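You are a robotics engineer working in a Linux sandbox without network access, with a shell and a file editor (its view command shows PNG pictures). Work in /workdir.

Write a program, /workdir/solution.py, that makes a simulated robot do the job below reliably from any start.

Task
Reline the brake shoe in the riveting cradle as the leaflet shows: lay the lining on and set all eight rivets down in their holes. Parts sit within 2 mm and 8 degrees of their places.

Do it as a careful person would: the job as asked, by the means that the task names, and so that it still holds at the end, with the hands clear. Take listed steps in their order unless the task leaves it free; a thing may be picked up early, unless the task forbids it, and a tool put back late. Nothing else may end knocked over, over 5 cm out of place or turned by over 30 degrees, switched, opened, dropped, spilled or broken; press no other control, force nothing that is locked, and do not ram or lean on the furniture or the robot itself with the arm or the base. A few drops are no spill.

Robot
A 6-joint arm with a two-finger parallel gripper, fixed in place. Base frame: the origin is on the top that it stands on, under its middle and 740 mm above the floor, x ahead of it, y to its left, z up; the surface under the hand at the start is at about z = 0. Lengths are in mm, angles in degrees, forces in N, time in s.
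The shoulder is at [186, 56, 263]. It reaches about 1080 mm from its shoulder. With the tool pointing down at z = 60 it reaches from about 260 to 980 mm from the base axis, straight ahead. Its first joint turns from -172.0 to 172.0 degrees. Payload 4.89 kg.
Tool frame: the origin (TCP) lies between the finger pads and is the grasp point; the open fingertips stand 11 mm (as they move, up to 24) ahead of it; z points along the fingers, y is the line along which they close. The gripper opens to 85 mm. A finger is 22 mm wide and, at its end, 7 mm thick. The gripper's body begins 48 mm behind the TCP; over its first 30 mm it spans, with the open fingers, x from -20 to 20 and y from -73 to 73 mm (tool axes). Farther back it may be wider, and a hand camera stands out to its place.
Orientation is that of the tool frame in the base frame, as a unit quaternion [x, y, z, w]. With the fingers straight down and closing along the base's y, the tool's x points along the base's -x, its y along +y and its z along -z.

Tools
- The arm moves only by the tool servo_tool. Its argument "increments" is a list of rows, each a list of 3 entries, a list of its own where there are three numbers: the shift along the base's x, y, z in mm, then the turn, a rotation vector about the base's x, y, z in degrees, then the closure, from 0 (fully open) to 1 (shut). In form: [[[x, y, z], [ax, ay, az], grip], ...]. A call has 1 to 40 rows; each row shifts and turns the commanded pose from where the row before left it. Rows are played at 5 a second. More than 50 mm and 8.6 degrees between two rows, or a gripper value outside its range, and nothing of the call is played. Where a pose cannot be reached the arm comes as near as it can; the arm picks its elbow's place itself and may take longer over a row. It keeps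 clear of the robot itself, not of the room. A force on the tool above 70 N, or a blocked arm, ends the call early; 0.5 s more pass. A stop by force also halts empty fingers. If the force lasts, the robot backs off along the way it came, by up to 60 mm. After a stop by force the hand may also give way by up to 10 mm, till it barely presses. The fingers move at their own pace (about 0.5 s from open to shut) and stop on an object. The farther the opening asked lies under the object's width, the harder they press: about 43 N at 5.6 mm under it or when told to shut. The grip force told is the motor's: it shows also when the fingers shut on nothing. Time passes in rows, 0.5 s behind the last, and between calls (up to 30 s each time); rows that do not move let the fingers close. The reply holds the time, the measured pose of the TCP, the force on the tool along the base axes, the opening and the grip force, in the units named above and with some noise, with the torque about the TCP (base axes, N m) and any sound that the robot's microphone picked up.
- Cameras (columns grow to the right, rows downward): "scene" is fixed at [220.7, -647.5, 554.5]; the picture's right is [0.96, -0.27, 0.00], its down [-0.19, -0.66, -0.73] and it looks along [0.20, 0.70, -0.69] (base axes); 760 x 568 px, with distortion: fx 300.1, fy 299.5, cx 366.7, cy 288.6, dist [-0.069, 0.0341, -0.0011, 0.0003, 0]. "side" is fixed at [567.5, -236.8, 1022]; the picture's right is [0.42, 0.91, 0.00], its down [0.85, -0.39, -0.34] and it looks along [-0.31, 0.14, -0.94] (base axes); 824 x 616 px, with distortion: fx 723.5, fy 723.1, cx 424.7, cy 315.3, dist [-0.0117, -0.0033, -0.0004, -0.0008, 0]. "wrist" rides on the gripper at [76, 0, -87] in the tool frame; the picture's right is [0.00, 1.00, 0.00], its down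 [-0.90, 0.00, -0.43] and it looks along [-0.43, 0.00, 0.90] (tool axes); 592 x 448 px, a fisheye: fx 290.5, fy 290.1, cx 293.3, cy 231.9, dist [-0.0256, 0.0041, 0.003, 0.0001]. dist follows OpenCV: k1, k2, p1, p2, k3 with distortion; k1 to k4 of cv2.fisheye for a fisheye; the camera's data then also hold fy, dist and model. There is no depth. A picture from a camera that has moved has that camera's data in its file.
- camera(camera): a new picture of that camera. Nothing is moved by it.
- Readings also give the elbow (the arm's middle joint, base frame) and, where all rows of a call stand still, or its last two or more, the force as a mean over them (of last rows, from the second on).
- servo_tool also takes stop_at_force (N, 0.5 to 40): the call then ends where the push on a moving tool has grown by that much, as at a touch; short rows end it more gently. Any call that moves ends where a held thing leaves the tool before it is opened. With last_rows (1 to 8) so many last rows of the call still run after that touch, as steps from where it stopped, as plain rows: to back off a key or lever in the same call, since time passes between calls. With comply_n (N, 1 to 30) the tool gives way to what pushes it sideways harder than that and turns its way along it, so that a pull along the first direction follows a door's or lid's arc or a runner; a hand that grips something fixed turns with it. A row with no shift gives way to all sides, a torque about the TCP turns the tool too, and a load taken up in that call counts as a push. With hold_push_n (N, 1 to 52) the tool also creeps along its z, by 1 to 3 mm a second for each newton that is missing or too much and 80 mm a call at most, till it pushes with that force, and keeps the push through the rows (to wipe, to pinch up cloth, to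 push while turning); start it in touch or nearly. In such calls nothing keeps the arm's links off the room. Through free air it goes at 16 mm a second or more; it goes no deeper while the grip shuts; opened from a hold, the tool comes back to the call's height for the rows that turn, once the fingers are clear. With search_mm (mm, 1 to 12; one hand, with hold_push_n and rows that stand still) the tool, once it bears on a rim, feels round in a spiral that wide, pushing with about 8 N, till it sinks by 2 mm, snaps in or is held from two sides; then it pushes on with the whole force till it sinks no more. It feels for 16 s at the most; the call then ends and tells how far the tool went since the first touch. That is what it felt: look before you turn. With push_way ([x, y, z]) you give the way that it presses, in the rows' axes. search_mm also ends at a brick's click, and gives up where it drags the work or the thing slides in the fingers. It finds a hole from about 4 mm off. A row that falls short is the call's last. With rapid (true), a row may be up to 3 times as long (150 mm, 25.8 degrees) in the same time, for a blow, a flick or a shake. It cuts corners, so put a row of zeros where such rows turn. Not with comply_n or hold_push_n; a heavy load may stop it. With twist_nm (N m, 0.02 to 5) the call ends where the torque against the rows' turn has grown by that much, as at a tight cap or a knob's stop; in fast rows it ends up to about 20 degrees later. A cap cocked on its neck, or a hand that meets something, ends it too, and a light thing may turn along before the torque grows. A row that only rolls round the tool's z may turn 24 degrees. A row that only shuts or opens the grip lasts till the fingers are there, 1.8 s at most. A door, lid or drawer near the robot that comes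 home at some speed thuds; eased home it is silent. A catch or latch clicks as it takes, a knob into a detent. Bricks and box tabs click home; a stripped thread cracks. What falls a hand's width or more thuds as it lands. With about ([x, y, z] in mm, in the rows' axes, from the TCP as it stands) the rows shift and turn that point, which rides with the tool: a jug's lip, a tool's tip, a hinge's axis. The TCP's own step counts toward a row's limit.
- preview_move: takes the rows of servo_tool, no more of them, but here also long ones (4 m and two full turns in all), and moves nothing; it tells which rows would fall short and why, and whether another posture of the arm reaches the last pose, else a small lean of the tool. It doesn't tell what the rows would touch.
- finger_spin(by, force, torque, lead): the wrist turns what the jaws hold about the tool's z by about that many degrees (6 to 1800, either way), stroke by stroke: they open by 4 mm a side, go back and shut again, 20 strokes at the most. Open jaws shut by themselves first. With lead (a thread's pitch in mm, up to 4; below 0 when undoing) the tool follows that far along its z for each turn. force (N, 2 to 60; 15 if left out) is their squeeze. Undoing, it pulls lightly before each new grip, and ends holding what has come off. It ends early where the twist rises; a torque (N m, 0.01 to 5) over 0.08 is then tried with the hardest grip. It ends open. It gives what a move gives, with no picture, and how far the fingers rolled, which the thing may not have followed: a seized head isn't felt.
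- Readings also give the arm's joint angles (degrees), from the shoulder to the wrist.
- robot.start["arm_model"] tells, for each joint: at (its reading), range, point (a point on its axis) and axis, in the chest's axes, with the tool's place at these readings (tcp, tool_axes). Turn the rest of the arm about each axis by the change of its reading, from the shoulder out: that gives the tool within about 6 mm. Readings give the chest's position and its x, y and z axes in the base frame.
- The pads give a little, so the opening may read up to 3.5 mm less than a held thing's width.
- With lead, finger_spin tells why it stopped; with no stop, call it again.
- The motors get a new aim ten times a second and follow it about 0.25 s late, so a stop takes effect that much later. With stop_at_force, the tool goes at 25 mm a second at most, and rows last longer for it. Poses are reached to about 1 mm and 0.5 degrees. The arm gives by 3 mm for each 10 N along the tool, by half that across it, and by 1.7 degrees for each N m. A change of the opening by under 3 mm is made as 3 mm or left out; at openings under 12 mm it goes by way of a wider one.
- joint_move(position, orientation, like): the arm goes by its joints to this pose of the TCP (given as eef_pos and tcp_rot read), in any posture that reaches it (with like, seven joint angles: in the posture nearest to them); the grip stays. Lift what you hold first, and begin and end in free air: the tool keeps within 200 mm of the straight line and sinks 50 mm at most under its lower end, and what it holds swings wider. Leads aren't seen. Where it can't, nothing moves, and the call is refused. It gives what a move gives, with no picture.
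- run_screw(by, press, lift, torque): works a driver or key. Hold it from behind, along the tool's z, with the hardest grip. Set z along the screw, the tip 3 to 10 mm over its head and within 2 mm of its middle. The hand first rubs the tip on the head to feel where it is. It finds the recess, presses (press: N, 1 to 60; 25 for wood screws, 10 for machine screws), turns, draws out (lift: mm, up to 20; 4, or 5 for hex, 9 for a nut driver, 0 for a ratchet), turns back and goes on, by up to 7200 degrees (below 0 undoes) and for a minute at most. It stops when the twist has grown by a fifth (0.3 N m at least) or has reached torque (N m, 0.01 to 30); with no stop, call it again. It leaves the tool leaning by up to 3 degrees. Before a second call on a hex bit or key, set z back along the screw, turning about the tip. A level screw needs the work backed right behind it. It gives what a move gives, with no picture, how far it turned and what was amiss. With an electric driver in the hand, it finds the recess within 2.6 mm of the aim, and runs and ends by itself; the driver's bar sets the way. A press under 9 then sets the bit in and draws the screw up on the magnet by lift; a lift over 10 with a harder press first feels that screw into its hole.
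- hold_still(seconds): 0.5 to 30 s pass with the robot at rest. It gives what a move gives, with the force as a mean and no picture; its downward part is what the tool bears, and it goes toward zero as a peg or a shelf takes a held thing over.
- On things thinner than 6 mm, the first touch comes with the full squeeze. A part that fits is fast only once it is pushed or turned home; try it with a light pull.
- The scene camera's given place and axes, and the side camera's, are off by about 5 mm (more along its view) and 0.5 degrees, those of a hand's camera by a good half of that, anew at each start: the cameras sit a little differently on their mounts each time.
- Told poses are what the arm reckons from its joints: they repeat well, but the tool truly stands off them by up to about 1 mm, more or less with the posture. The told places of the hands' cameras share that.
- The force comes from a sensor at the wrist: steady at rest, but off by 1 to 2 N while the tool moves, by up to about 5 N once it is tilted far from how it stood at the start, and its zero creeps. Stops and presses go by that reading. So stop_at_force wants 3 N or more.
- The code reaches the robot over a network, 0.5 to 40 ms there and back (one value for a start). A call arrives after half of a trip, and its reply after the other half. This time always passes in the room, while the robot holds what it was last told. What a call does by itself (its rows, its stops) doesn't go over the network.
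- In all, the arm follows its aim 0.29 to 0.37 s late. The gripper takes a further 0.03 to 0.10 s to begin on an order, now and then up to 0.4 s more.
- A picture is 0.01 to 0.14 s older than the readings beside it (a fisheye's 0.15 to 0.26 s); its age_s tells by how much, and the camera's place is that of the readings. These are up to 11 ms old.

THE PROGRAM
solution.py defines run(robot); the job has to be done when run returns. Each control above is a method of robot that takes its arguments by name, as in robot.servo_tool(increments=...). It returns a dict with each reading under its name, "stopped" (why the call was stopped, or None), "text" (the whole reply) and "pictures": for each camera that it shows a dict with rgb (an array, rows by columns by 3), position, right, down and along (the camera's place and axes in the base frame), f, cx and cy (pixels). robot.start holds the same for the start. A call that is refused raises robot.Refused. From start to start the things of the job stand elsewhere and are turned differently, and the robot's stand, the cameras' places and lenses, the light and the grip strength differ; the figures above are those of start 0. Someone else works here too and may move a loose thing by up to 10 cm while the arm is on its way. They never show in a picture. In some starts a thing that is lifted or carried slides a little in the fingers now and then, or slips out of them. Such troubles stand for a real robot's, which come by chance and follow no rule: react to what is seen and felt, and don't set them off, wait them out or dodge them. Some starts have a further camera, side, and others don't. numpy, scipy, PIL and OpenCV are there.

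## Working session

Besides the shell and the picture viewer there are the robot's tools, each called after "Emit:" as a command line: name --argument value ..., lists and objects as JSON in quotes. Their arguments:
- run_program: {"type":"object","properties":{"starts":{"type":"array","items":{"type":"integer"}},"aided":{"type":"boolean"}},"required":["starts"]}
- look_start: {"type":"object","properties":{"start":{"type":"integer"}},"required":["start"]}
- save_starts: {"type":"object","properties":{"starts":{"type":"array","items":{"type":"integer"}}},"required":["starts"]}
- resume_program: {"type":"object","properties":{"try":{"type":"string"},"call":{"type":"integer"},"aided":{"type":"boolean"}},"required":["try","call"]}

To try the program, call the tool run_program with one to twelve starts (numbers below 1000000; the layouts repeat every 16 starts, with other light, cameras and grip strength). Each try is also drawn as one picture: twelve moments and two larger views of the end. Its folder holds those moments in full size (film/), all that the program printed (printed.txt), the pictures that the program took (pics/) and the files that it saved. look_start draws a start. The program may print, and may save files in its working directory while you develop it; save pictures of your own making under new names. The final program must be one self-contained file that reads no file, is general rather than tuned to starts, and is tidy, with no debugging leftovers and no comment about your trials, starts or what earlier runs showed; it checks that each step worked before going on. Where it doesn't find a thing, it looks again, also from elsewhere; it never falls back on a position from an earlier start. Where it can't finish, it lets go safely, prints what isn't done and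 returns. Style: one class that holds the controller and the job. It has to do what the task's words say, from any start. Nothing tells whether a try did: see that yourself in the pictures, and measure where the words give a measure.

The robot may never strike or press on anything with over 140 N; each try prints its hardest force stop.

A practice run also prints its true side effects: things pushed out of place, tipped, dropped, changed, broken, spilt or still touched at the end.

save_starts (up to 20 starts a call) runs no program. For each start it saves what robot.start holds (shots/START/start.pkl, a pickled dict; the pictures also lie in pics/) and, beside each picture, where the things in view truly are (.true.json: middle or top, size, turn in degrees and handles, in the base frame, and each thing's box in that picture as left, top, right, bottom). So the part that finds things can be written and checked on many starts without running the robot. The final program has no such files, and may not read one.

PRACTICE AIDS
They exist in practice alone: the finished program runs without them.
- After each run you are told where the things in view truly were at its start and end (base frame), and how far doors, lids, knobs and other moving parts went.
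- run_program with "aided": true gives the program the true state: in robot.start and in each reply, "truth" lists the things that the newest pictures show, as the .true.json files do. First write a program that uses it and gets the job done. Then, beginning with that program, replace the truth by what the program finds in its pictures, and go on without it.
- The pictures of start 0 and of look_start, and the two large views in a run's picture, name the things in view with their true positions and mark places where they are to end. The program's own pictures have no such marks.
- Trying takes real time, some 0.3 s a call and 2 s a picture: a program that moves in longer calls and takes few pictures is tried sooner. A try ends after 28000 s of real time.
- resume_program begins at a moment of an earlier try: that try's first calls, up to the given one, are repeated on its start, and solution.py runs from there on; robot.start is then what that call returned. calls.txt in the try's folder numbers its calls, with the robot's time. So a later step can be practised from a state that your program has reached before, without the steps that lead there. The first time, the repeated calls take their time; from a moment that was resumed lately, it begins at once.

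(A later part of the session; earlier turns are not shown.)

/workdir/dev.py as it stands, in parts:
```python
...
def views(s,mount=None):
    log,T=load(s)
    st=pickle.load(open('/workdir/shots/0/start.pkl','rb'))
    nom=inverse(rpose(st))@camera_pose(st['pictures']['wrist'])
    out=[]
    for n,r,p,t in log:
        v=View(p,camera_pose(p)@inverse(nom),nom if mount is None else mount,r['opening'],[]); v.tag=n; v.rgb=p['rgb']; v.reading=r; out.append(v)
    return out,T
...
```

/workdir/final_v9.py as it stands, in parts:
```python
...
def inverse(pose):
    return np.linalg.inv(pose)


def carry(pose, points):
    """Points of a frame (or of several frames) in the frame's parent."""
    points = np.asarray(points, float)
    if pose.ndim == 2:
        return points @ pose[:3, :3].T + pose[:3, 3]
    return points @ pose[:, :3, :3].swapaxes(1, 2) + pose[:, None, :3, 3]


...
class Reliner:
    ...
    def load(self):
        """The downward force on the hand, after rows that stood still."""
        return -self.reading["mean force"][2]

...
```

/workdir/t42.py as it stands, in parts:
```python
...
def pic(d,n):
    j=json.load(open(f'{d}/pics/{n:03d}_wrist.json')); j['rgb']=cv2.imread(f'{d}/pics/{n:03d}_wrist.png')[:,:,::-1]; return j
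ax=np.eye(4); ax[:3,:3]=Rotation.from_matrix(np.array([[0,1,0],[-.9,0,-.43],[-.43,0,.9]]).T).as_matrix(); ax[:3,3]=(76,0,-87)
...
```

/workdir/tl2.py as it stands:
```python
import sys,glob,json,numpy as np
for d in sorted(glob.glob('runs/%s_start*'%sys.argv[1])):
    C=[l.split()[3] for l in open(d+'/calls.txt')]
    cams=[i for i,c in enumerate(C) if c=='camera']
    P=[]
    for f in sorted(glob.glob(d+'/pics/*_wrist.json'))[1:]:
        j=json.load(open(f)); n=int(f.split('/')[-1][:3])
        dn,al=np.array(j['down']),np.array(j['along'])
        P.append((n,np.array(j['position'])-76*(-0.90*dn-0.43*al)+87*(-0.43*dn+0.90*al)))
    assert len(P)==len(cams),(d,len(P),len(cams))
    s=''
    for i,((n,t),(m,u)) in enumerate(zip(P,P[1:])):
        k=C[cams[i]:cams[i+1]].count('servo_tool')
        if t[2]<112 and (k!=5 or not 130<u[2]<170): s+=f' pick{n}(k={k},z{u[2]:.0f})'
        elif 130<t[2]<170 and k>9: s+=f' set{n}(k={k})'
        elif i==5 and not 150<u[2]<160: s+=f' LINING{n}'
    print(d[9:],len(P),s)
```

```bash
cd /workdir && cp final_v9.py solution.py; cat parts/[a-z]_*.py | diff - final_v9.py | head -60; python3 tl2.py 066; for s in 178 187 182 180; do echo == $s; grep -v "stopped: *[Ss]topped at a touch" runs/066_start$s/notes.txt | cut -c1-190 | head -90; done
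```

```text
927d926
<     hole_shows.last = slant, head, sunken, beside
1167d1165
<             note("back off", self.room(poses, spheres), self.room(poses, self.bulk()))
1251d1248
<                 note("flip")
1275d1271
<                     self.cost = totals[choice]
1279d1274
<             note("way refused", poses is None, starts[choice], totals[choice])
1352d1346
<         note("pads", support, error[:3, 3])
1368d1361
<                 note("cradle", match)
1381d1373
<         note("cradle fit", support, cradle[:3, 3], heading(cradle[:3, 0]))
1390d1381
<         note("leaflet", match)
1395d1385
<         note("leaflet fit", support, difference(leaflet, fitted))
1400d1389
<             note("board", match, board[:2, 3])
1418d1406
<         note("stock", support, move, spin)
1487,1488d1474
<         note("rivets", [(round(r.score, 2), r.pose[:3, 3].round().astype(int).tolist(),
<                          round(r.pose[2, 2], 1)) for r in found])
1541d1526
<         note("load", self.load() - unloaded)
1562,1563d1546
<             note("held", match, move, spin, "cost", self.cost, "lean", lean_of(goal), self.joints())
<             note_truth(view, self.held.pose, seen)
1595d1577
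<         note("aside", goal[:3, 3], lean_of(goal), (goal @ self.held.pose)[2, 2])
1607d1588
<         note("lining", support, lining[:3, 3])
1616d1596
<             note("find", support, lining[:3, 3] if support else 0)
1641d1620
<         note("take", kinds[choice], self.cost)
1660d1638
<         note("in hand", *difference(self.held.pose, inverse(view.hand) @ lining))
1666d1643
<             note("push", 2 - searches_left, "left", self.pose()[2, 3] - goal[2, 3])
1685d1661
<         note("lining off", *offsets)
1809d1784
<         note("match", match, move, head, tip)
1828,1829d1802
<         note("pick", rivet.pose[:3, 3], "cost", self.cost, "lean", lean_of(grasps[choice]),
<              "hold", lean_of(inverse(grasps[choice]) @ rivet.pose), self.joints(), awkward, openings[choice])
1854d1826
<         note("set", index, "depth", depth, "lining", hole[:3, 3] - self.hole(index)[:3, 3])
1865d1836
<             note("push", count, "left", left)
1886d1856
<             note("press", index, "left", (self.pose()[:3, 3] - goal[:3, 3]) @ hole[:3, 2])
1904d1873
<         note("seat", index, state, getattr(hole_shows, "last", 0))
start178 42 
start180 45 
start182 75  set142(k=19) set176(k=17) pick237(k=1,z122) pick266(k=5,z81) pick274(k=1,z81) pick277(k=5,z121) pick351(k=10,z122)
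start187 42 
== 178
317s c192 #41 cpu 20.12
== 187
50s c31 #6 stopped: stopped in row 10: the force on the tool changed by as much as was ask | open 56.00 at (271.50 167.00 120.40)
306s c191 #41 cpu 20.17
== 182
48s c31 #6 stopped: stopped in row 10: the force on the tool changed by as much as was ask | open 56.00 at (309.80 -75.80 120.00)
186s c121 #26 stopped: stopped in row 8: the force on the tool changed by as much as was aske | open 15.60 at (325.70 -107.70 135.80)
188s c123 #26 stopped: stopped in row 3: the force on the tool changed by as much as was aske | open 15.60 at (324.40 -109.50 138.70)
190s c125 #26 stopped: stopped in row 4: the force on the tool changed by as much as was aske | open 15.60 at (325.00 -107.90 138.40)
193s c127 #26 stopped: stopped in row 4: the force on the tool changed by as much as was aske | open 15.60 at (324.10 -107.30 139.70)
196s c129 #26 stopped: stopped in row 4: the force on the tool changed by as much as was aske | open 15.60 at (321.90 -106.50 140.60)
198s c131 #26 stopped: stopped in row 5: the force on the tool changed by as much as was aske | open 15.60 at (322.90 -108.00 140.30)
201s c133 #26 stopped: stopped in row 5: the force on the tool changed by as much as was aske | open 15.60 at (322.50 -109.50 140.20)
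202s c134 #26 TROUBLE a rivet does not go into its hole
230s c151 #30 stopped: stopped in row 5: the force on the tool changed by as much as was aske | open 15.60 at (323.00 -107.80 139.70)
232s c153 #30 stopped: stopped in row 5: the force on the tool changed by as much as was aske | open 15.20 at (323.80 -107.50 136.60)
235s c155 #30 stopped: stopped in row 4: the force on the tool changed by as much as was aske | open 15.20 at (323.40 -108.90 137.30)
237s c157 #30 stopped: stopped in row 3: the force on the tool changed by as much as was aske | open 15.20 at (324.50 -109.90 140.40)
240s c159 #30 stopped: stopped in row 4: the force on the tool changed by as much as was aske | open 15.20 at (325.10 -109.10 140.30)
243s c161 #30 stopped: stopped in row 5: the force on the tool changed by as much as was aske | open 15.20 at (324.90 -107.70 140.20)
245s c163 #30 stopped: stopped in row 5: the force on the tool changed by as much as was aske | open 15.20 at (324.30 -108.20 139.20)
247s c164 #30 TROUBLE a rivet does not go into its hole
256s c173 #32 TROUBLE a part slipped out of the fingers
256s c173 #32 stopped: stopped in row 9: the held thing left the tool; the commanded pose is  | open 0.00 at (368.70 175.50 250.50)
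301s c205 #42 TROUBLE a rivet is not as it was seen
380s c246 #51 TROUBLE a rivet had to be put down again
517s c321 #66 TROUBLE a rivet had to be put down again
571s c351 #74 cpu 80.17
== 180
49s c31 #6 stopped: stopped in row 8: the force on the tool changed by as much as was aske | open 56.00 at (308.60 25.90 127.90)
52s c32 #6 stopped: stopped in row 3: it sank and bears again, or is held from two sides;  | open 56.00 at (309.60 26.00 119.90)
325s c200 #44 cpu 29.22
```

```bash
cd /workdir && cat > t44.py <<'E'
import pickle,sys,numpy as np,cv2
import final_v9 as S
np.set_printoptions(precision=1,suppress=True,linewidth=170)
V,mount,cradle,lining,leaflet,boards=pickle.load(open(f'runs/{sys.argv[1]}/views.pkl','rb'))
print(V[5][4][1])
for i,(pic,hand,op,t,T) in enumerate(V):
    if 14<op<18 and T:
        R=[t for t in T if t['name'].endswith('rivet')]
        r=min(R,key=lambda t:np.linalg.norm(np.array(t['centre'])-hand[:3,3]))
        c=S.carry(S.inverse(hand),r['centre'])
        L=[t for t in T if 'lining' in t['name'] and 'board' not in t['name']]
        print(i,t,op,'true centre in tool',c,{k:v for k,v in r.items() if k not in('name','box')},L[0]['centre'] if L else '')
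E
python3 t44.py 066_start182; sed -n 115,166p runs/066_start182/replies.txt | cut -c1-420
```

```text
{'name': 'brass rivet', 'centre': [224.0, -109.0, 10.0], 'size': [16.0, 16.0, 21.0], 'yaw': 146.0, 'tilt': 0, 'foot_top_z': [0.0, 21.0]}
17 118.6 16.0 true centre in tool [ 0.7 -0.1 29.7] {'centre': [294.0, -45.0, 131.0], 'size': [16.0, 16.0, 21.0], 'yaw': -108.0, 'tilt': 10, 'foot_top_z': [119.0, 142.0]} [309.0, -75.0, 89.0]
20 139.8 16.0 true centre in tool [ 0.7 -0.1 30.3] {'centre': [326.0, -45.0, 130.0], 'size': [16.0, 16.0, 21.0], 'yaw': 147.0, 'tilt': 10, 'foot_top_z': [118.0, 142.0]} [310.0, -75.0, 89.0]
23 160.6 16.0 true centre in tool [ 0.5 -0.6 30.4] {'centre': [295.0, -107.0, 131.0], 'size': [16.0, 16.0, 21.0], 'yaw': 117.0, 'tilt': 9, 'foot_top_z': [119.0, 143.0]} [310.0, -75.0, 89.0]
26 181.8 15.6 true centre in tool [-0.3 -0.1 31.2] {'centre': [326.0, -107.0, 130.0], 'size': [16.0, 16.0, 21.0], 'yaw': -142.0, 'tilt': 9, 'foot_top_z': [118.0, 142.0]} [309.0, -75.0, 89.0]
27 217.1 15.6 true centre in tool [-0.8  0.3 31.1] {'centre': [369.0, -323.0, 218.0], 'size': [16.0, 16.0, 21.0], 'yaw': 103.0, 'tilt': 1, 'foot_top_z': [208.0, 229.0]} [309.0, -75.0, 89.0]
28 219.9 15.6 true centre in tool [-0.5  0.2 31.3] {'centre': [369.0, -73.0, 218.0], 'size': [16.0, 16.0, 21.0], 'yaw': 103.0, 'tilt': 1, 'foot_top_z': [208.0, 229.0]} [309.0, -75.0, 89.0]
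29 222.7 15.6 true centre in tool [-1.1  0.6 31.2] {'centre': [369.0, 177.0, 218.0], 'size': [16.0, 16.0, 21.0], 'yaw': 103.0, 'tilt': 1, 'foot_top_z': [208.0, 229.0]} [309.0, -75.0, 89.0]
30 226.6 15.6 true centre in tool [-0.4  0.2 32.7] {'centre': [325.0, -106.0, 127.0], 'size': [16.0, 16.0, 21.0], 'yaw': 97.0, 'tilt': 9, 'foot_top_z': [116.0, 139.0]} [309.0, -75.0, 89.0]
31 250.8 15.2 true centre in tool [-0.6  0.7 32.4] {'centre': [370.0, -323.0, 217.0], 'size': [16.0, 16.0, 21.0], 'yaw': 102.0, 'tilt': 0, 'foot_top_z': [207.0, 227.0]} [311.0, -75.0, 89.0]
32 253.6 15.2 true centre in tool [-0.2  0.  31.6] {'centre': [369.0, -73.0, 218.0], 'size': [16.0, 16.0, 21.0], 'yaw': 102.0, 'tilt': 0, 'foot_top_z': [207.0, 228.0]} [311.0, -75.0, 89.0]
47 323.7 15.6 true centre in tool [ 1.7 -0.4 31.5] {'centre': [326.0, -106.0, 128.0], 'size': [16.0, 16.0, 21.0], 'yaw': -60.0, 'tilt': 9, 'foot_top_z': [117.0, 140.0]} [311.0, -75.0, 89.0]
56 416.1 16.0 true centre in tool [17.4  0.5 23.5] {'centre': [292.0, 15.0, 111.0], 'size': [16.0, 16.0, 21.0], 'yaw': 44.0, 'tilt': 28, 'foot_top_z': [97.0, 126.0]} [310.0, -75.0, 89.0]
57 418.6 16.0 true centre in tool [17.2 -0.1 24. ] {'centre': [294.0, 15.0, 112.0], 'size': [16.0, 16.0, 21.0], 'yaw': 7.0, 'tilt': 35, 'foot_top_z': [99.0, 126.0]} [310.0, -75.0, 89.0]
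61 445.8 15.6 true centre in tool [ 0.2  0.  29. ] {'centre': [324.0, 15.0, 111.0], 'size': [16.0, 16.0, 21.0], 'yaw': -57.0, 'tilt': 27, 'foot_top_z': [96.0, 125.0]} [310.0, -75.0, 89.0]
64 468.6 15.6 true centre in tool [ 0.   0.4 29.5] {'centre': [293.0, -166.0, 111.0], 'size': [16.0, 16.0, 21.0], 'yaw': -171.0, 'tilt': 27, 'foot_top_z': [97.0, 124.0]} [310.0, -75.0, 89.0]
71 552.9 15.6 true centre in tool [-16.3   0.1  19.2] {'centre': [324.0, -164.0, 112.0], 'size': [16.0, 16.0, 21.0], 'yaw': -75.0, 'tilt': 20, 'foot_top_z': [100.0, 125.0]} [310.0, -75.0, 89.0]
c115 servo_tool 4 [0.0 0.0 0.0] {} | time_s: 176.6 ; eef_pos: [303.5, -230.6, 41.3] ; tcp_rot: [0.767, -0.641, 0.003, -0.001] ; force: [0.3, 0.1, 0.6] ; mean force: [0.1, 0.06, 0.26] ; moment: [-0.02, 0.04, 0.03] ; opening: 16.0 ; grip_force: 35.7 ; joint angles: [-67.2, 30.9, 0.0, 120.5, -28.4, -89.7, 12.6] ; elbow: [151.0, -197.9, 628.2] ; joints allow a turn about the tool's z of: [160.0, -180.0] ; chest position:
c116 servo_tool 8 [0.0 0.0 35.0] {} | time_s: 178.8 ; eef_pos: [303.6, -230.4, 75.7] ; tcp_rot: [0.767, -0.641, 0.003, -0.001] ; force: [-0.2, -0.8, -0.7] ; mean force: [-0.27, -0.3, -0.59] ; moment: [0.12, -0.04, 0.0] ; opening: 16.0 ; grip_force: 35.9 ; joint angles: [-67.2, 26.2, 0.0, 120.0, -33.5, -89.7, 12.6] ; elbow: [138.9, -171.0, 644.0] ; joints allow a turn about the tool's z of: [160.0, -180.0] ; chest pos
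c117 preview_move 11 [22.7 122.5 56.9] {} | every row is in reach
c118 servo_tool 11 [22.8 118.1 84.6] {} | time_s: 181.8 ; eef_pos: [326.7, -112.2, 160.6] ; tcp_rot: [0.84, -0.537, -0.045, -0.064] ; force: [0.1, -0.3, -0.8] ; mean force: [0.05, 0.02, -0.4] ; moment: [0.06, 0.0, 0.0] ; opening: 15.6 ; grip_force: 35.4 ; joint angles: [-55.1, 14.9, 0.0, 122.3, -50.5, -85.1, 9.7] ; elbow: [128.1, -85.0, 674.0] ; joints allow a turn about the tool's z of: [160.0, -180.0] ; chest posit
c119 camera 0  {'camera': 'wrist'} | taken
c120 servo_tool 4 [-0.3 2.5 -13.9] {} | time_s: 183.3 ; eef_pos: [326.6, -109.9, 146.6] ; tcp_rot: [0.84, -0.537, -0.045, -0.064] ; force: [-0.2, 0.0, -0.4] ; moment: [-0.01, -0.03, 0.0] ; opening: 15.6 ; grip_force: 35.5 ; joint angles: [-54.9, 16.4, 0.0, 123.2, -48.0, -85.1, 9.9] ; elbow: [135.1, -94.1, 670.9] ; joints allow a turn about the tool's z of: [160.0, -180.0] ; chest position: [-0.1, -0.1, 262.9] ; chest
c121 servo_tool 8 [-1.6 2.8 -15.1] {'stop_at_force': 10} | time_s: 185.5 ; eef_pos: [325.7, -107.7, 135.8] ; tcp_rot: [0.84, -0.537, -0.042, -0.065] ; force: [-0.3, 0.4, -0.7] ; moment: [-0.03, -0.04, -0.01] ; opening: 15.6 ; grip_force: 36.0 ; joint angles: [-54.9, 17.3, 0.0, 124.1, -45.9, -84.9, 9.9] ; elbow: [138.2, -98.9, 669.0] ; joints allow a turn about the tool's z of: [160.0, -180.0] ; chest position: [-0.1,
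c122 servo_tool 3 [-1.7 -1.3 2.8] {} | time_s: 186.7 ; eef_pos: [324.2, -109.3, 138.9] ; tcp_rot: [0.842, -0.533, -0.041, -0.066] ; force: [1.9, 0.7, 0.5] ; moment: [-0.01, -0.05, -0.01] ; opening: 15.6 ; grip_force: 35.8 ; joint angles: [-55.4, 16.8, 0.0, 124.1, -46.3, -84.9, 8.9] ; elbow: [135.9, -97.1, 669.9] ; joints allow a turn about the tool's z of: [160.0, -180.0] ; chest position: [-0.1, -0.1, 262.9] ; chest
c123 servo_tool 5 [-0.0 1.4 -8.6] {'stop_at_force': 10} | time_s: 187.9 ; eef_pos: [324.4, -109.5, 138.7] ; tcp_rot: [0.843, -0.533, -0.042, -0.065] ; force: [1.0, -0.4, 0.2] ; moment: [0.0, 0.05, 0.0] ; opening: 15.6 ; grip_force: 36.0 ; joint angles: [-55.3, 16.9, 0.0, 124.1, -46.3, -85.0, 9.1] ; elbow: [136.1, -98.0, 669.8] ; joints allow a turn about the tool's z of: [160.0, -180.0] ; chest position: [-0.1, -0.1,
c124 servo_tool 3 [0.4 1.1 3.2] {} | time_s: 189.1 ; eef_pos: [324.7, -108.4, 141.7] ; tcp_rot: [0.843, -0.533, -0.041, -0.061] ; force: [0.3, 0.0, -1.0] ; moment: [0.02, 0.05, 0.0] ; opening: 15.6 ; grip_force: 35.8 ; joint angles: [-54.7, 16.4, 0.0, 124.0, -46.7, -85.4, 9.7] ; elbow: [135.0, -93.9, 671.1] ; joints allow a turn about the tool's z of: [160.0, -180.0] ; chest position: [-0.1, -0.1, 262.9] ; chest axes
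c125 servo_tool 6 [-0.1 1.9 -11.7] {'stop_at_force': 10} | time_s: 190.5 ; eef_pos: [325.0, -107.9, 138.4] ; tcp_rot: [0.843, -0.533, -0.04, -0.06] ; force: [1.1, 0.1, -1.0] ; moment: [-0.02, -0.05, -0.02] ; opening: 15.6 ; grip_force: 35.7 ; joint angles: [-54.7, 16.7, 0.0, 124.2, -46.0, -85.3, 9.7] ; elbow: [136.1, -96.1, 669.9] ; joints allow a turn about the tool's z of: [160.0, -180.0] ; chest position: [-0.1, -
c126 servo_tool 3 [-0.8 0.7 3.2] {} | time_s: 191.7 ; eef_pos: [323.3, -107.2, 141.4] ; tcp_rot: [0.842, -0.533, -0.046, -0.065] ; force: [0.4, -0.1, -0.7] ; moment: [0.04, 0.05, -0.01] ; opening: 15.6 ; grip_force: 35.9 ; joint angles: [-55.0, 16.7, 0.0, 124.0, -47.1, -85.2, 9.4] ; elbow: [136.1, -96.1, 669.9] ; joints allow a turn about the tool's z of: [160.0, -180.0] ; chest position: [-0.1, -0.1, 262.9] ; chest 
c127 servo_tool 6 [-0.1 1.8 -11.1] {'stop_at_force': 10} | time_s: 193.1 ; eef_pos: [324.1, -107.3, 139.7] ; tcp_rot: [0.842, -0.533, -0.045, -0.064] ; force: [0.4, -0.6, 0.2] ; moment: [-0.03, 0.0, 0.01] ; opening: 15.6 ; grip_force: 36.1 ; joint angles: [-54.9, 16.9, 0.0, 124.0, -46.8, -85.2, 9.5] ; elbow: [137.0, -97.1, 669.9] ; joints allow a turn about the tool's z of: [160.0, -180.0] ; chest position: [-0.1, -0
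c128 servo_tool 3 [-1.2 0.0 3.0] {} | time_s: 194.3 ; eef_pos: [322.8, -106.8, 143.0] ; tcp_rot: [0.842, -0.533, -0.041, -0.065] ; force: [0.3, -0.2, -1.3] ; moment: [0.07, 0.05, 0.0] ; opening: 15.6 ; grip_force: 35.9 ; joint angles: [-55.3, 16.0, 0.0, 124.4, -46.9, -85.0, 9.0] ; elbow: [133.0, -93.0, 671.1] ; joints allow a turn about the tool's z of: [160.0, -180.0] ; chest position: [-0.1, -0.1, 262.9] ; chest ax
c129 servo_tool 6 [-0.1 2.0 -12.3] {'stop_at_force': 10} | time_s: 195.6 ; eef_pos: [321.9, -106.5, 140.6] ; tcp_rot: [0.842, -0.533, -0.041, -0.065] ; force: [0.5, -0.6, 0.5] ; moment: [0.02, 0.03, -0.01] ; opening: 15.6 ; grip_force: 35.7 ; joint angles: [-55.4, 16.2, 0.0, 124.6, -46.4, -85.0, 8.9] ; elbow: [132.9, -94.0, 671.0] ; joints allow a turn about the tool's z of: [160.0, -180.0] ; chest position: [-0.1, -
c130 servo_tool 3 [0.3 -2.0 2.7] {} | time_s: 196.8 ; eef_pos: [322.4, -108.6, 143.5] ; tcp_rot: [0.843, -0.533, -0.04, -0.06] ; force: [0.2, 0.2, -0.6] ; moment: [-0.01, 0.03, 0.0] ; opening: 15.6 ; grip_force: 35.5 ; joint angles: [-55.2, 15.9, 0.0, 124.3, -46.9, -85.4, 9.2] ; elbow: [132.0, -91.2, 672.0] ; joints allow a turn about the tool's z of: [160.0, -180.0] ; chest position: [-0.1, -0.1, 262.9] ; chest axes
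c131 servo_tool 7 [-0.1 2.1 -13.1] {'stop_at_force': 10} | time_s: 198.3 ; eef_pos: [322.9, -108.0, 140.3] ; tcp_rot: [0.843, -0.533, -0.04, -0.06] ; force: [0.1, -0.5, 0.3] ; moment: [0.0, -0.05, 0.0] ; opening: 15.6 ; grip_force: 36.2 ; joint angles: [-55.0, 16.3, 0.0, 124.4, -46.3, -85.4, 9.3] ; elbow: [134.0, -94.1, 670.9] ; joints allow a turn about the tool's z of: [160.0, -180.0] ; chest position: [-0.1, -0.1,
c132 servo_tool 3 [-0.2 -1.6 2.8] {} | time_s: 199.6 ; eef_pos: [322.3, -108.9, 143.4] ; tcp_rot: [0.843, -0.533, -0.041, -0.065] ; force: [0.4, 0.4, -0.9] ; moment: [-0.04, 0.07, 0.01] ; opening: 15.6 ; grip_force: 35.7 ; joint angles: [-55.6, 16.1, 0.0, 124.2, -47.0, -85.0, 8.7] ; elbow: [132.1, -93.0, 670.9] ; joints allow a turn about the tool's z of: [160.0, -180.0] ; chest position: [-0.1, -0.1, 262.9] ; chest 
c133 servo_tool 7 [-0.1 2.1 -13.0] {'stop_at_force': 10} | time_s: 201.1 ; eef_pos: [322.5, -109.5, 140.2] ; tcp_rot: [0.843, -0.533, -0.041, -0.065] ; force: [0.2, -0.6, 0.9] ; moment: [0.0, -0.03, 0.0] ; opening: 15.6 ; grip_force: 35.8 ; joint angles: [-55.6, 16.5, 0.0, 124.3, -46.5, -85.0, 8.7] ; elbow: [133.8, -96.0, 671.0] ; joints allow a turn about the tool's z of: [160.0, -180.0] ; chest position: [-0.1, -0.
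c134 servo_tool 3 [0.1 -2.5 15.8] {} | time_s: 202.3 ; eef_pos: [322.2, -111.5, 156.1] ; tcp_rot: [0.843, -0.533, -0.041, -0.065] ; force: [0.0, 0.1, -1.1] ; moment: [0.0, 0.0, 0.0] ; opening: 15.6 ; grip_force: 35.9 ; joint angles: [-55.9, 14.7, 0.0, 123.4, -49.3, -85.1, 8.4] ; elbow: [125.9, -85.0, 674.1] ; joints allow a turn about the tool's z of: [160.0, -180.0] ; chest position: [-0.1, -0.1, 262.9] ; chest axes
c135 servo_tool 5 [-0.0 -4.6 29.6] {} | time_s: 203.9 ; eef_pos: [321.9, -116.1, 185.3] ; tcp_rot: [0.843, -0.533, -0.041, -0.065] ; force: [0.5, 0.0, -0.9] ; moment: [0.02, 0.06, 0.01] ; opening: 15.6 ; grip_force: 35.0 ; joint angles: [-56.6, 11.5, 0.0, 121.5, -54.3, -85.2, 7.8] ; elbow: [112.9, -67.2, 679.0] ; joints allow a turn about the tool's z of: [160.0, -180.0] ; chest position: [-0.1, -0.1, 262.9] ; chest 
c136 servo_tool 40 [-14.7 -201.5 60.2] {} | time_s: 212.6 ; eef_pos: [307.8, -318.2, 246.2] ; tcp_rot: [0.64, 0.769, -0.002, 0.001] ; force: [0.2, 0.1, -0.7] ; moment: [-0.02, 0.03, 0.02] ; opening: 15.6 ; grip_force: 35.9 ; joint angles: [-71.4, -8.1, 0.0, 128.1, 120.2, 90.2, 8.1] ; elbow: [48.0, 59.0, 683.9] ; joints allow a turn about the tool's z of: [160.0, -180.0] ; chest position: [-0.1, -0.1, 262.9] ; chest a
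c137 servo_tool 2 [0.0 0.0 0.0] {} | time_s: 213.6 ; eef_pos: [308.1, -317.7, 245.8] ; tcp_rot: [0.64, 0.769, -0.001, 0.0] ; force: [0.5, 0.4, -0.4] ; mean force: [0.17, 0.34, -0.62] ; moment: [-0.06, 0.07, 0.02] ; opening: 15.6 ; grip_force: 35.8 ; joint angles: [-71.4, -8.1, 0.0, 128.1, 120.1, 90.1, 8.2] ; elbow: [48.0, 59.0, 683.9] ; joints allow a turn about the tool's z of: [160.0, -180.0] ; chest position: [-0.
c138 preview_move 13 [60.7 -5.7 3.5] {} | every row is in reach
c139 servo_tool 14 [60.7 -5.7 3.5] {} | time_s: 217.1 ; eef_pos: [368.2, -322.8, 249.0] ; tcp_rot: [0.003, 1.0, -0.001, 0.003] ; force: [-0.3, 0.0, -0.4] ; mean force: [-0.18, 0.06, -0.13] ; moment: [0.0, -0.06, -0.01] ; opening: 15.6 ; grip_force: 35.6 ; joint angles: [-64.0, -1.9, 0.0, 122.1, 120.4, 89.8, -63.6] ; elbow: [60.0, 16.0, 687.9] ; joints allow a turn about the tool's z of: [230.0, -110.0] ; chest positi
c140 camera 0  {'camera': 'wrist'} | taken
c141 preview_move 9 [-0.2 250.0 0.0] {} | every row is in reach
c142 servo_tool 10 [-0.2 250.0 0.0] {} | time_s: 219.9 ; eef_pos: [368.1, -73.2, 249.3] ; tcp_rot: [0.003, 1.0, -0.001, 0.003] ; force: [0.4, -0.1, 0.1] ; mean force: [0.34, 0.23, -0.3] ; moment: [0.02, 0.04, 0.02] ; opening: 15.6 ; grip_force: 35.8 ; joint angles: [-38.5, -23.9, 0.0, 138.1, 114.5, 89.9, -38.2] ; elbow: [-69.8, 112.9, 652.0] ; joints allow a turn about the tool's z of: [210.0, -130.0] ; chest positio
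c143 camera 0  {'camera': 'wrist'} | taken
c144 preview_move 9 [-0.2 250.0 0.0] {} | every row is in reach
c145 servo_tool 10 [-0.2 250.0 0.0] {} | time_s: 222.7 ; eef_pos: [367.7, 176.9, 249.3] ; tcp_rot: [0.003, 1.0, 0.0, 0.003] ; force: [0.3, -0.4, -0.6] ; mean force: [0.08, 0.38, -0.46] ; moment: [0.06, 0.04, 0.01] ; opening: 15.6 ; grip_force: 35.6 ; joint angles: [7.8, -16.5, 0.0, 133.8, 117.6, 90.1, 8.1] ; elbow: [-61.0, -9.1, 669.9] ; joints allow a turn about the tool's z of: [160.0, -180.0] ; chest position: [-0
c146 camera 0  {'camera': 'wrist'} | taken
c147 preview_move 12 [-42.9 -283.6 -117.6] {} | every row is in reach
c148 servo_tool 12 [-42.8 -288.0 -90.0] {} | time_s: 226.6 ; eef_pos: [324.5, -110.9, 159.2] ; tcp_rot: [0.047, 0.996, 0.078, -0.005] ; force: [0.2, 0.3, -0.4] ; mean force: [-0.35, -0.32, -0.55] ; moment: [-0.01, 0.03, -0.01] ; opening: 15.6 ; grip_force: 35.8 ; joint angles: [-55.4, -16.4, 0.0, 147.8, 123.9, 85.1, -50.3] ; elbow: [-2.1, 103.1, 670.9] ; joints allow a turn about the tool's z of: [220.0, -120.0] ; ch
c149 camera 0  {'camera': 'wrist'} | taken
c150 servo_tool 4 [-1.2 2.5 -13.7] {} | time_s: 228.1 ; eef_pos: [324.2, -108.7, 145.1] ; tcp_rot: [0.049, 0.995, 0.081, 0.021] ; force: [-0.2, 0.2, -0.1] ; moment: [0.0, -0.04, 0.01] ; opening: 15.6 ; grip_force: 36.3 ; joint angles: [-57.6, -16.0, 0.0, 150.9, 128.6, 82.7, -52.3] ; elbow: [3.1, 102.9, 672.1] ; joints allow a turn about the tool's z of: [220.0, -120.0] ; chest position: [-0.1, -0.1, 262.9] ; chest ax
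c151 servo_tool 7 [-0.0 1.7 -13.3] {'stop_at_force': 10} | time_s: 229.8 ; eef_pos: [323.0, -107.8, 139.7] ; tcp_rot: [0.045, 0.995, 0.082, 0.013] ; force: [0.0, 0.0, -0.5] ; moment: [0.02, 0.01, -0.01] ; opening: 15.6 ; grip_force: 35.8 ; joint angles: [-57.1, -14.6, 0.0, 151.1, 129.6, 83.3, -52.3] ; elbow: [8.1, 94.1, 674.0] ; joints allow a turn about the tool's z of: [220.0, -120.0] ; chest position: [-0.1, -0.1,
c152 servo_tool 3 [-0.0 -1.3 2.8] {} | time_s: 231.0 ; eef_pos: [323.6, -109.1, 142.8] ; tcp_rot: [0.045, 0.996, 0.081, 0.018] ; force: [0.4, 0.1, -1.1] ; moment: [0.01, 0.04, 0.0] ; opening: 15.2 ; grip_force: 35.8 ; joint angles: [-57.5, -15.4, 0.0, 151.0, 129.1, 83.0, -52.7] ; elbow: [5.0, 99.2, 673.0] ; joints allow a turn about the tool's z of: [220.0, -120.0] ; chest position: [-0.1, -0.1, 262.9] ; chest axes: 
c153 servo_tool 6 [-0.0 1.6 -10.2] {'stop_at_force': 10} | time_s: 232.5 ; eef_pos: [323.8, -107.5, 136.6] ; tcp_rot: [0.041, 0.996, 0.079, 0.015] ; force: [0.5, 1.2, -0.3] ; moment: [0.03, 0.04, 0.03] ; opening: 15.2 ; grip_force: 35.6 ; joint angles: [-56.9, -14.1, 0.0, 151.5, 131.1, 83.3, -52.6] ; elbow: [8.9, 90.9, 675.1] ; joints allow a turn about the tool's z of: [220.0, -120.0] ; chest position: [-0.1, -0.1, 
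c154 servo_tool 3 [-0.3 -2.3 2.7] {} | time_s: 233.7 ; eef_pos: [323.4, -109.2, 139.7] ; tcp_rot: [0.044, 0.995, 0.084, 0.017] ; force: [2.2, 5.2, 0.2] ; moment: [0.11, -0.04, 0.02] ; opening: 15.2 ; grip_force: 35.9 ; joint angles: [-57.6, -14.6, 0.0, 151.1, 129.7, 82.9, -52.9] ; elbow: [9.0, 94.2, 673.9] ; joints allow a turn about the tool's z of: [220.0, -120.0] ; chest position: [-0.1, -0.1, 262.9] ; chest axes:
c155 servo_tool 4 [-0.0 1.1 -7.1] {'stop_at_force': 10} | time_s: 235.1 ; eef_pos: [323.4, -108.9, 137.3] ; tcp_rot: [0.044, 0.995, 0.084, 0.016] ; force: [0.3, 0.5, 0.3] ; moment: [0.07, -0.03, 0.0] ; opening: 15.2 ; grip_force: 36.3 ; joint angles: [-57.5, -14.1, 0.0, 151.3, 130.3, 83.0, -52.8] ; elbow: [10.1, 91.1, 674.9] ; joints allow a turn about the tool's z of: [220.0, -120.0] ; chest position: [-0.1, -0.1, 2
c156 servo_tool 3 [1.4 -1.1 2.9] {} | time_s: 236.3 ; eef_pos: [324.4, -109.8, 140.4] ; tcp_rot: [0.04, 0.996, 0.081, 0.014] ; force: [-1.0, 1.1, 0.9] ; moment: [0.02, -0.01, 0.01] ; opening: 15.2 ; grip_force: 36.3 ; joint angles: [-56.9, -14.4, 0.0, 150.8, 129.8, 83.4, -52.7] ; elbow: [8.1, 91.8, 675.0] ; joints allow a turn about the tool's z of: [220.0, -120.0] ; chest position: [-0.1, -0.1, 262.9] ; chest axes: 
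c157 servo_tool 5 [-0.0 1.3 -8.0] {'stop_at_force': 10} | time_s: 237.4 ; eef_pos: [324.5, -109.9, 140.4] ; tcp_rot: [0.04, 0.996, 0.08, 0.014] ; force: [0.0, 0.7, 1.1] ; moment: [-0.02, -0.05, 0.0] ; opening: 15.2 ; grip_force: 35.4 ; joint angles: [-56.9, -14.4, 0.0, 150.8, 129.8, 83.4, -52.7] ; elbow: [8.1, 91.8, 675.0] ; joints allow a turn about the tool's z of: [220.0, -120.0] ; chest position: [-0.1, -0.1, 262
c158 servo_tool 3 [1.1 0.4 3.1] {} | time_s: 238.7 ; eef_pos: [325.7, -109.9, 143.4] ; tcp_rot: [0.045, 0.996, 0.081, 0.011] ; force: [-0.3, 0.4, -0.8] ; moment: [-0.05, -0.05, 0.0] ; opening: 15.2 ; grip_force: 35.3 ; joint angles: [-56.5, -14.5, 0.0, 150.1, 128.8, 83.6, -51.8] ; elbow: [7.0, 92.1, 675.0] ; joints allow a turn about the tool's z of: [220.0, -120.0] ; chest position: [-0.1, -0.1, 262.9] ; chest axes:
c159 servo_tool 6 [-0.0 1.8 -11.2] {'stop_at_force': 10} | time_s: 240.1 ; eef_pos: [325.1, -109.1, 140.3] ; tcp_rot: [0.045, 0.996, 0.082, 0.01] ; force: [-0.5, -0.2, 0.1] ; moment: [0.02, 0.03, 0.0] ; opening: 15.2 ; grip_force: 35.8 ; joint angles: [-56.5, -14.1, 0.0, 150.5, 129.5, 83.6, -51.8] ; elbow: [9.0, 89.9, 674.9] ; joints allow a turn about the tool's z of: [220.0, -120.0] ; chest position: [-0.1, -0.1, 2
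c160 servo_tool 3 [-0.1 0.8 3.2] {} | time_s: 241.3 ; eef_pos: [326.2, -108.5, 143.2] ; tcp_rot: [0.04, 0.996, 0.08, 0.014] ; force: [-0.4, 0.2, -0.6] ; moment: [-0.01, -0.05, 0.0] ; opening: 15.2 ; grip_force: 35.5 ; joint angles: [-56.5, -14.8, 0.0, 150.4, 129.1, 83.4, -52.3] ; elbow: [6.0, 94.0, 674.2] ; joints allow a turn about the tool's z of: [220.0, -120.0] ; chest position: [-0.1, -0.1, 262.9] ; chest axes: 
c161 servo_tool 6 [-0.0 1.8 -11.0] {'stop_at_force': 10} | time_s: 242.7 ; eef_pos: [324.9, -107.7, 140.2] ; tcp_rot: [0.039, 0.996, 0.08, 0.011] ; force: [-0.2, -0.7, 0.7] ; moment: [0.03, 0.05, 0.02] ; opening: 15.2 ; grip_force: 35.7 ; joint angles: [-56.4, -14.3, 0.0, 150.7, 129.7, 83.6, -52.2] ; elbow: [7.9, 91.0, 675.0] ; joints allow a turn about the tool's z of: [220.0, -120.0] ; chest position: [-0.1, -0.1, 
c162 servo_tool 3 [-1.2 -0.4 3.0] {} | time_s: 243.9 ; eef_pos: [324.4, -108.6, 143.3] ; tcp_rot: [0.043, 0.996, 0.078, 0.016] ; force: [0.0, 0.2, -0.8] ; moment: [0.0, -0.02, -0.01] ; opening: 15.2 ; grip_force: 35.8 ; joint angles: [-56.8, -15.3, 0.0, 150.8, 129.3, 83.3, -52.2] ; elbow: [3.9, 98.1, 673.0] ; joints allow a turn about the tool's z of: [220.0, -120.0] ; chest position: [-0.1, -0.1, 262.9] ; chest axes
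c163 servo_tool 6 [-0.0 1.7 -10.7] {'stop_at_force': 10} | time_s: 245.4 ; eef_pos: [324.3, -108.2, 139.2] ; tcp_rot: [0.043, 0.996, 0.078, 0.016] ; force: [0.0, -0.1, -0.7] ; moment: [0.03, 0.0, 0.0] ; opening: 15.2 ; grip_force: 36.0 ; joint angles: [-56.8, -14.6, 0.0, 151.3, 130.5, 83.3, -52.2] ; elbow: [7.1, 94.3, 673.9] ; joints allow a turn about the tool's z of: [220.0, -120.0] ; chest position: [-0.1, -0.1, 2
c164 servo_tool 4 [0.0 -2.5 15.8] {} | time_s: 246.9 ; eef_pos: [324.3, -110.0, 156.0] ; tcp_rot: [0.043, 0.996, 0.078, 0.016] ; force: [0.0, -0.1, -1.2] ; moment: [0.06, 0.01, 0.0] ; opening: 15.2 ; grip_force: 36.1 ; joint angles: [-57.1, -17.7, 0.0, 149.6, 125.7, 83.3, -52.4] ; elbow: [-3.9, 111.9, 668.2] ; joints allow a turn about the tool's z of: [220.0, -120.0] ; chest position: [-0.1, -0.1, 262.9] ; chest axe
c165 servo_tool 5 [-1.2 -4.6 29.6] {} | time_s: 248.5 ; eef_pos: [323.2, -114.8, 185.7] ; tcp_rot: [0.043, 0.996, 0.078, 0.016] ; force: [0.5, 0.3, -0.6] ; moment: [-0.04, 0.06, 0.0] ; opening: 15.2 ; grip_force: 35.9 ; joint angles: [-57.9, -22.0, 0.0, 146.4, 118.0, 83.4, -53.2] ; elbow: [-19.0, 139.0, 657.0] ; joints allow a turn about the tool's z of: [220.0, -120.0] ; chest position: [-0.1, -0.1, 262.9] ; chest a
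c166 preview_move 7 [45.4 -208.4 64.7] {} | every row is in reach
```

```bash
cd /workdir && ls runs/066_start182/pics/*_wrist.png | sed 's/.*\///; s/_wrist.png//' | tr '\n' ' '; python3 - <<'E'
import cv2,numpy as np,glob
P=[int(f.split('/')[-1][:3]) for f in sorted(glob.glob('runs/066_start182/pics/*_wrist.png'))]
i=P.index(142)
ims=[]
for n in P[i-4:i+8]:
    im=cv2.imread(f'runs/066_start182/pics/{n:03d}_wrist.png')
    im=cv2.resize(im[180:340,213:373],None,fx=2.75,fy=2.75,interpolation=cv2.INTER_CUBIC)
    cv2.putText(im,f'{n}',(5,18),0,.6,(0,255,0),2); ims.append(im)
cv2.imwrite('v/b.png',np.vstack([np.hstack(ims[k:k+4]) for k in (0,4,8)]))
E
```

```text
000 004 008 011 015 019 026 036 044 048 052 059 062 065 069 072 075 081 090 096 100 108 114 117 125 131 134 142 166 169 172 176 196 200 205 208 211 215 218 221 224 228 231 237 240 243 246 250 257 262 266 274 277 284 287 293 296 304 307 312 315 318 326 331 334 342 347 351 365 368 371 374 382 387 390 393 
```

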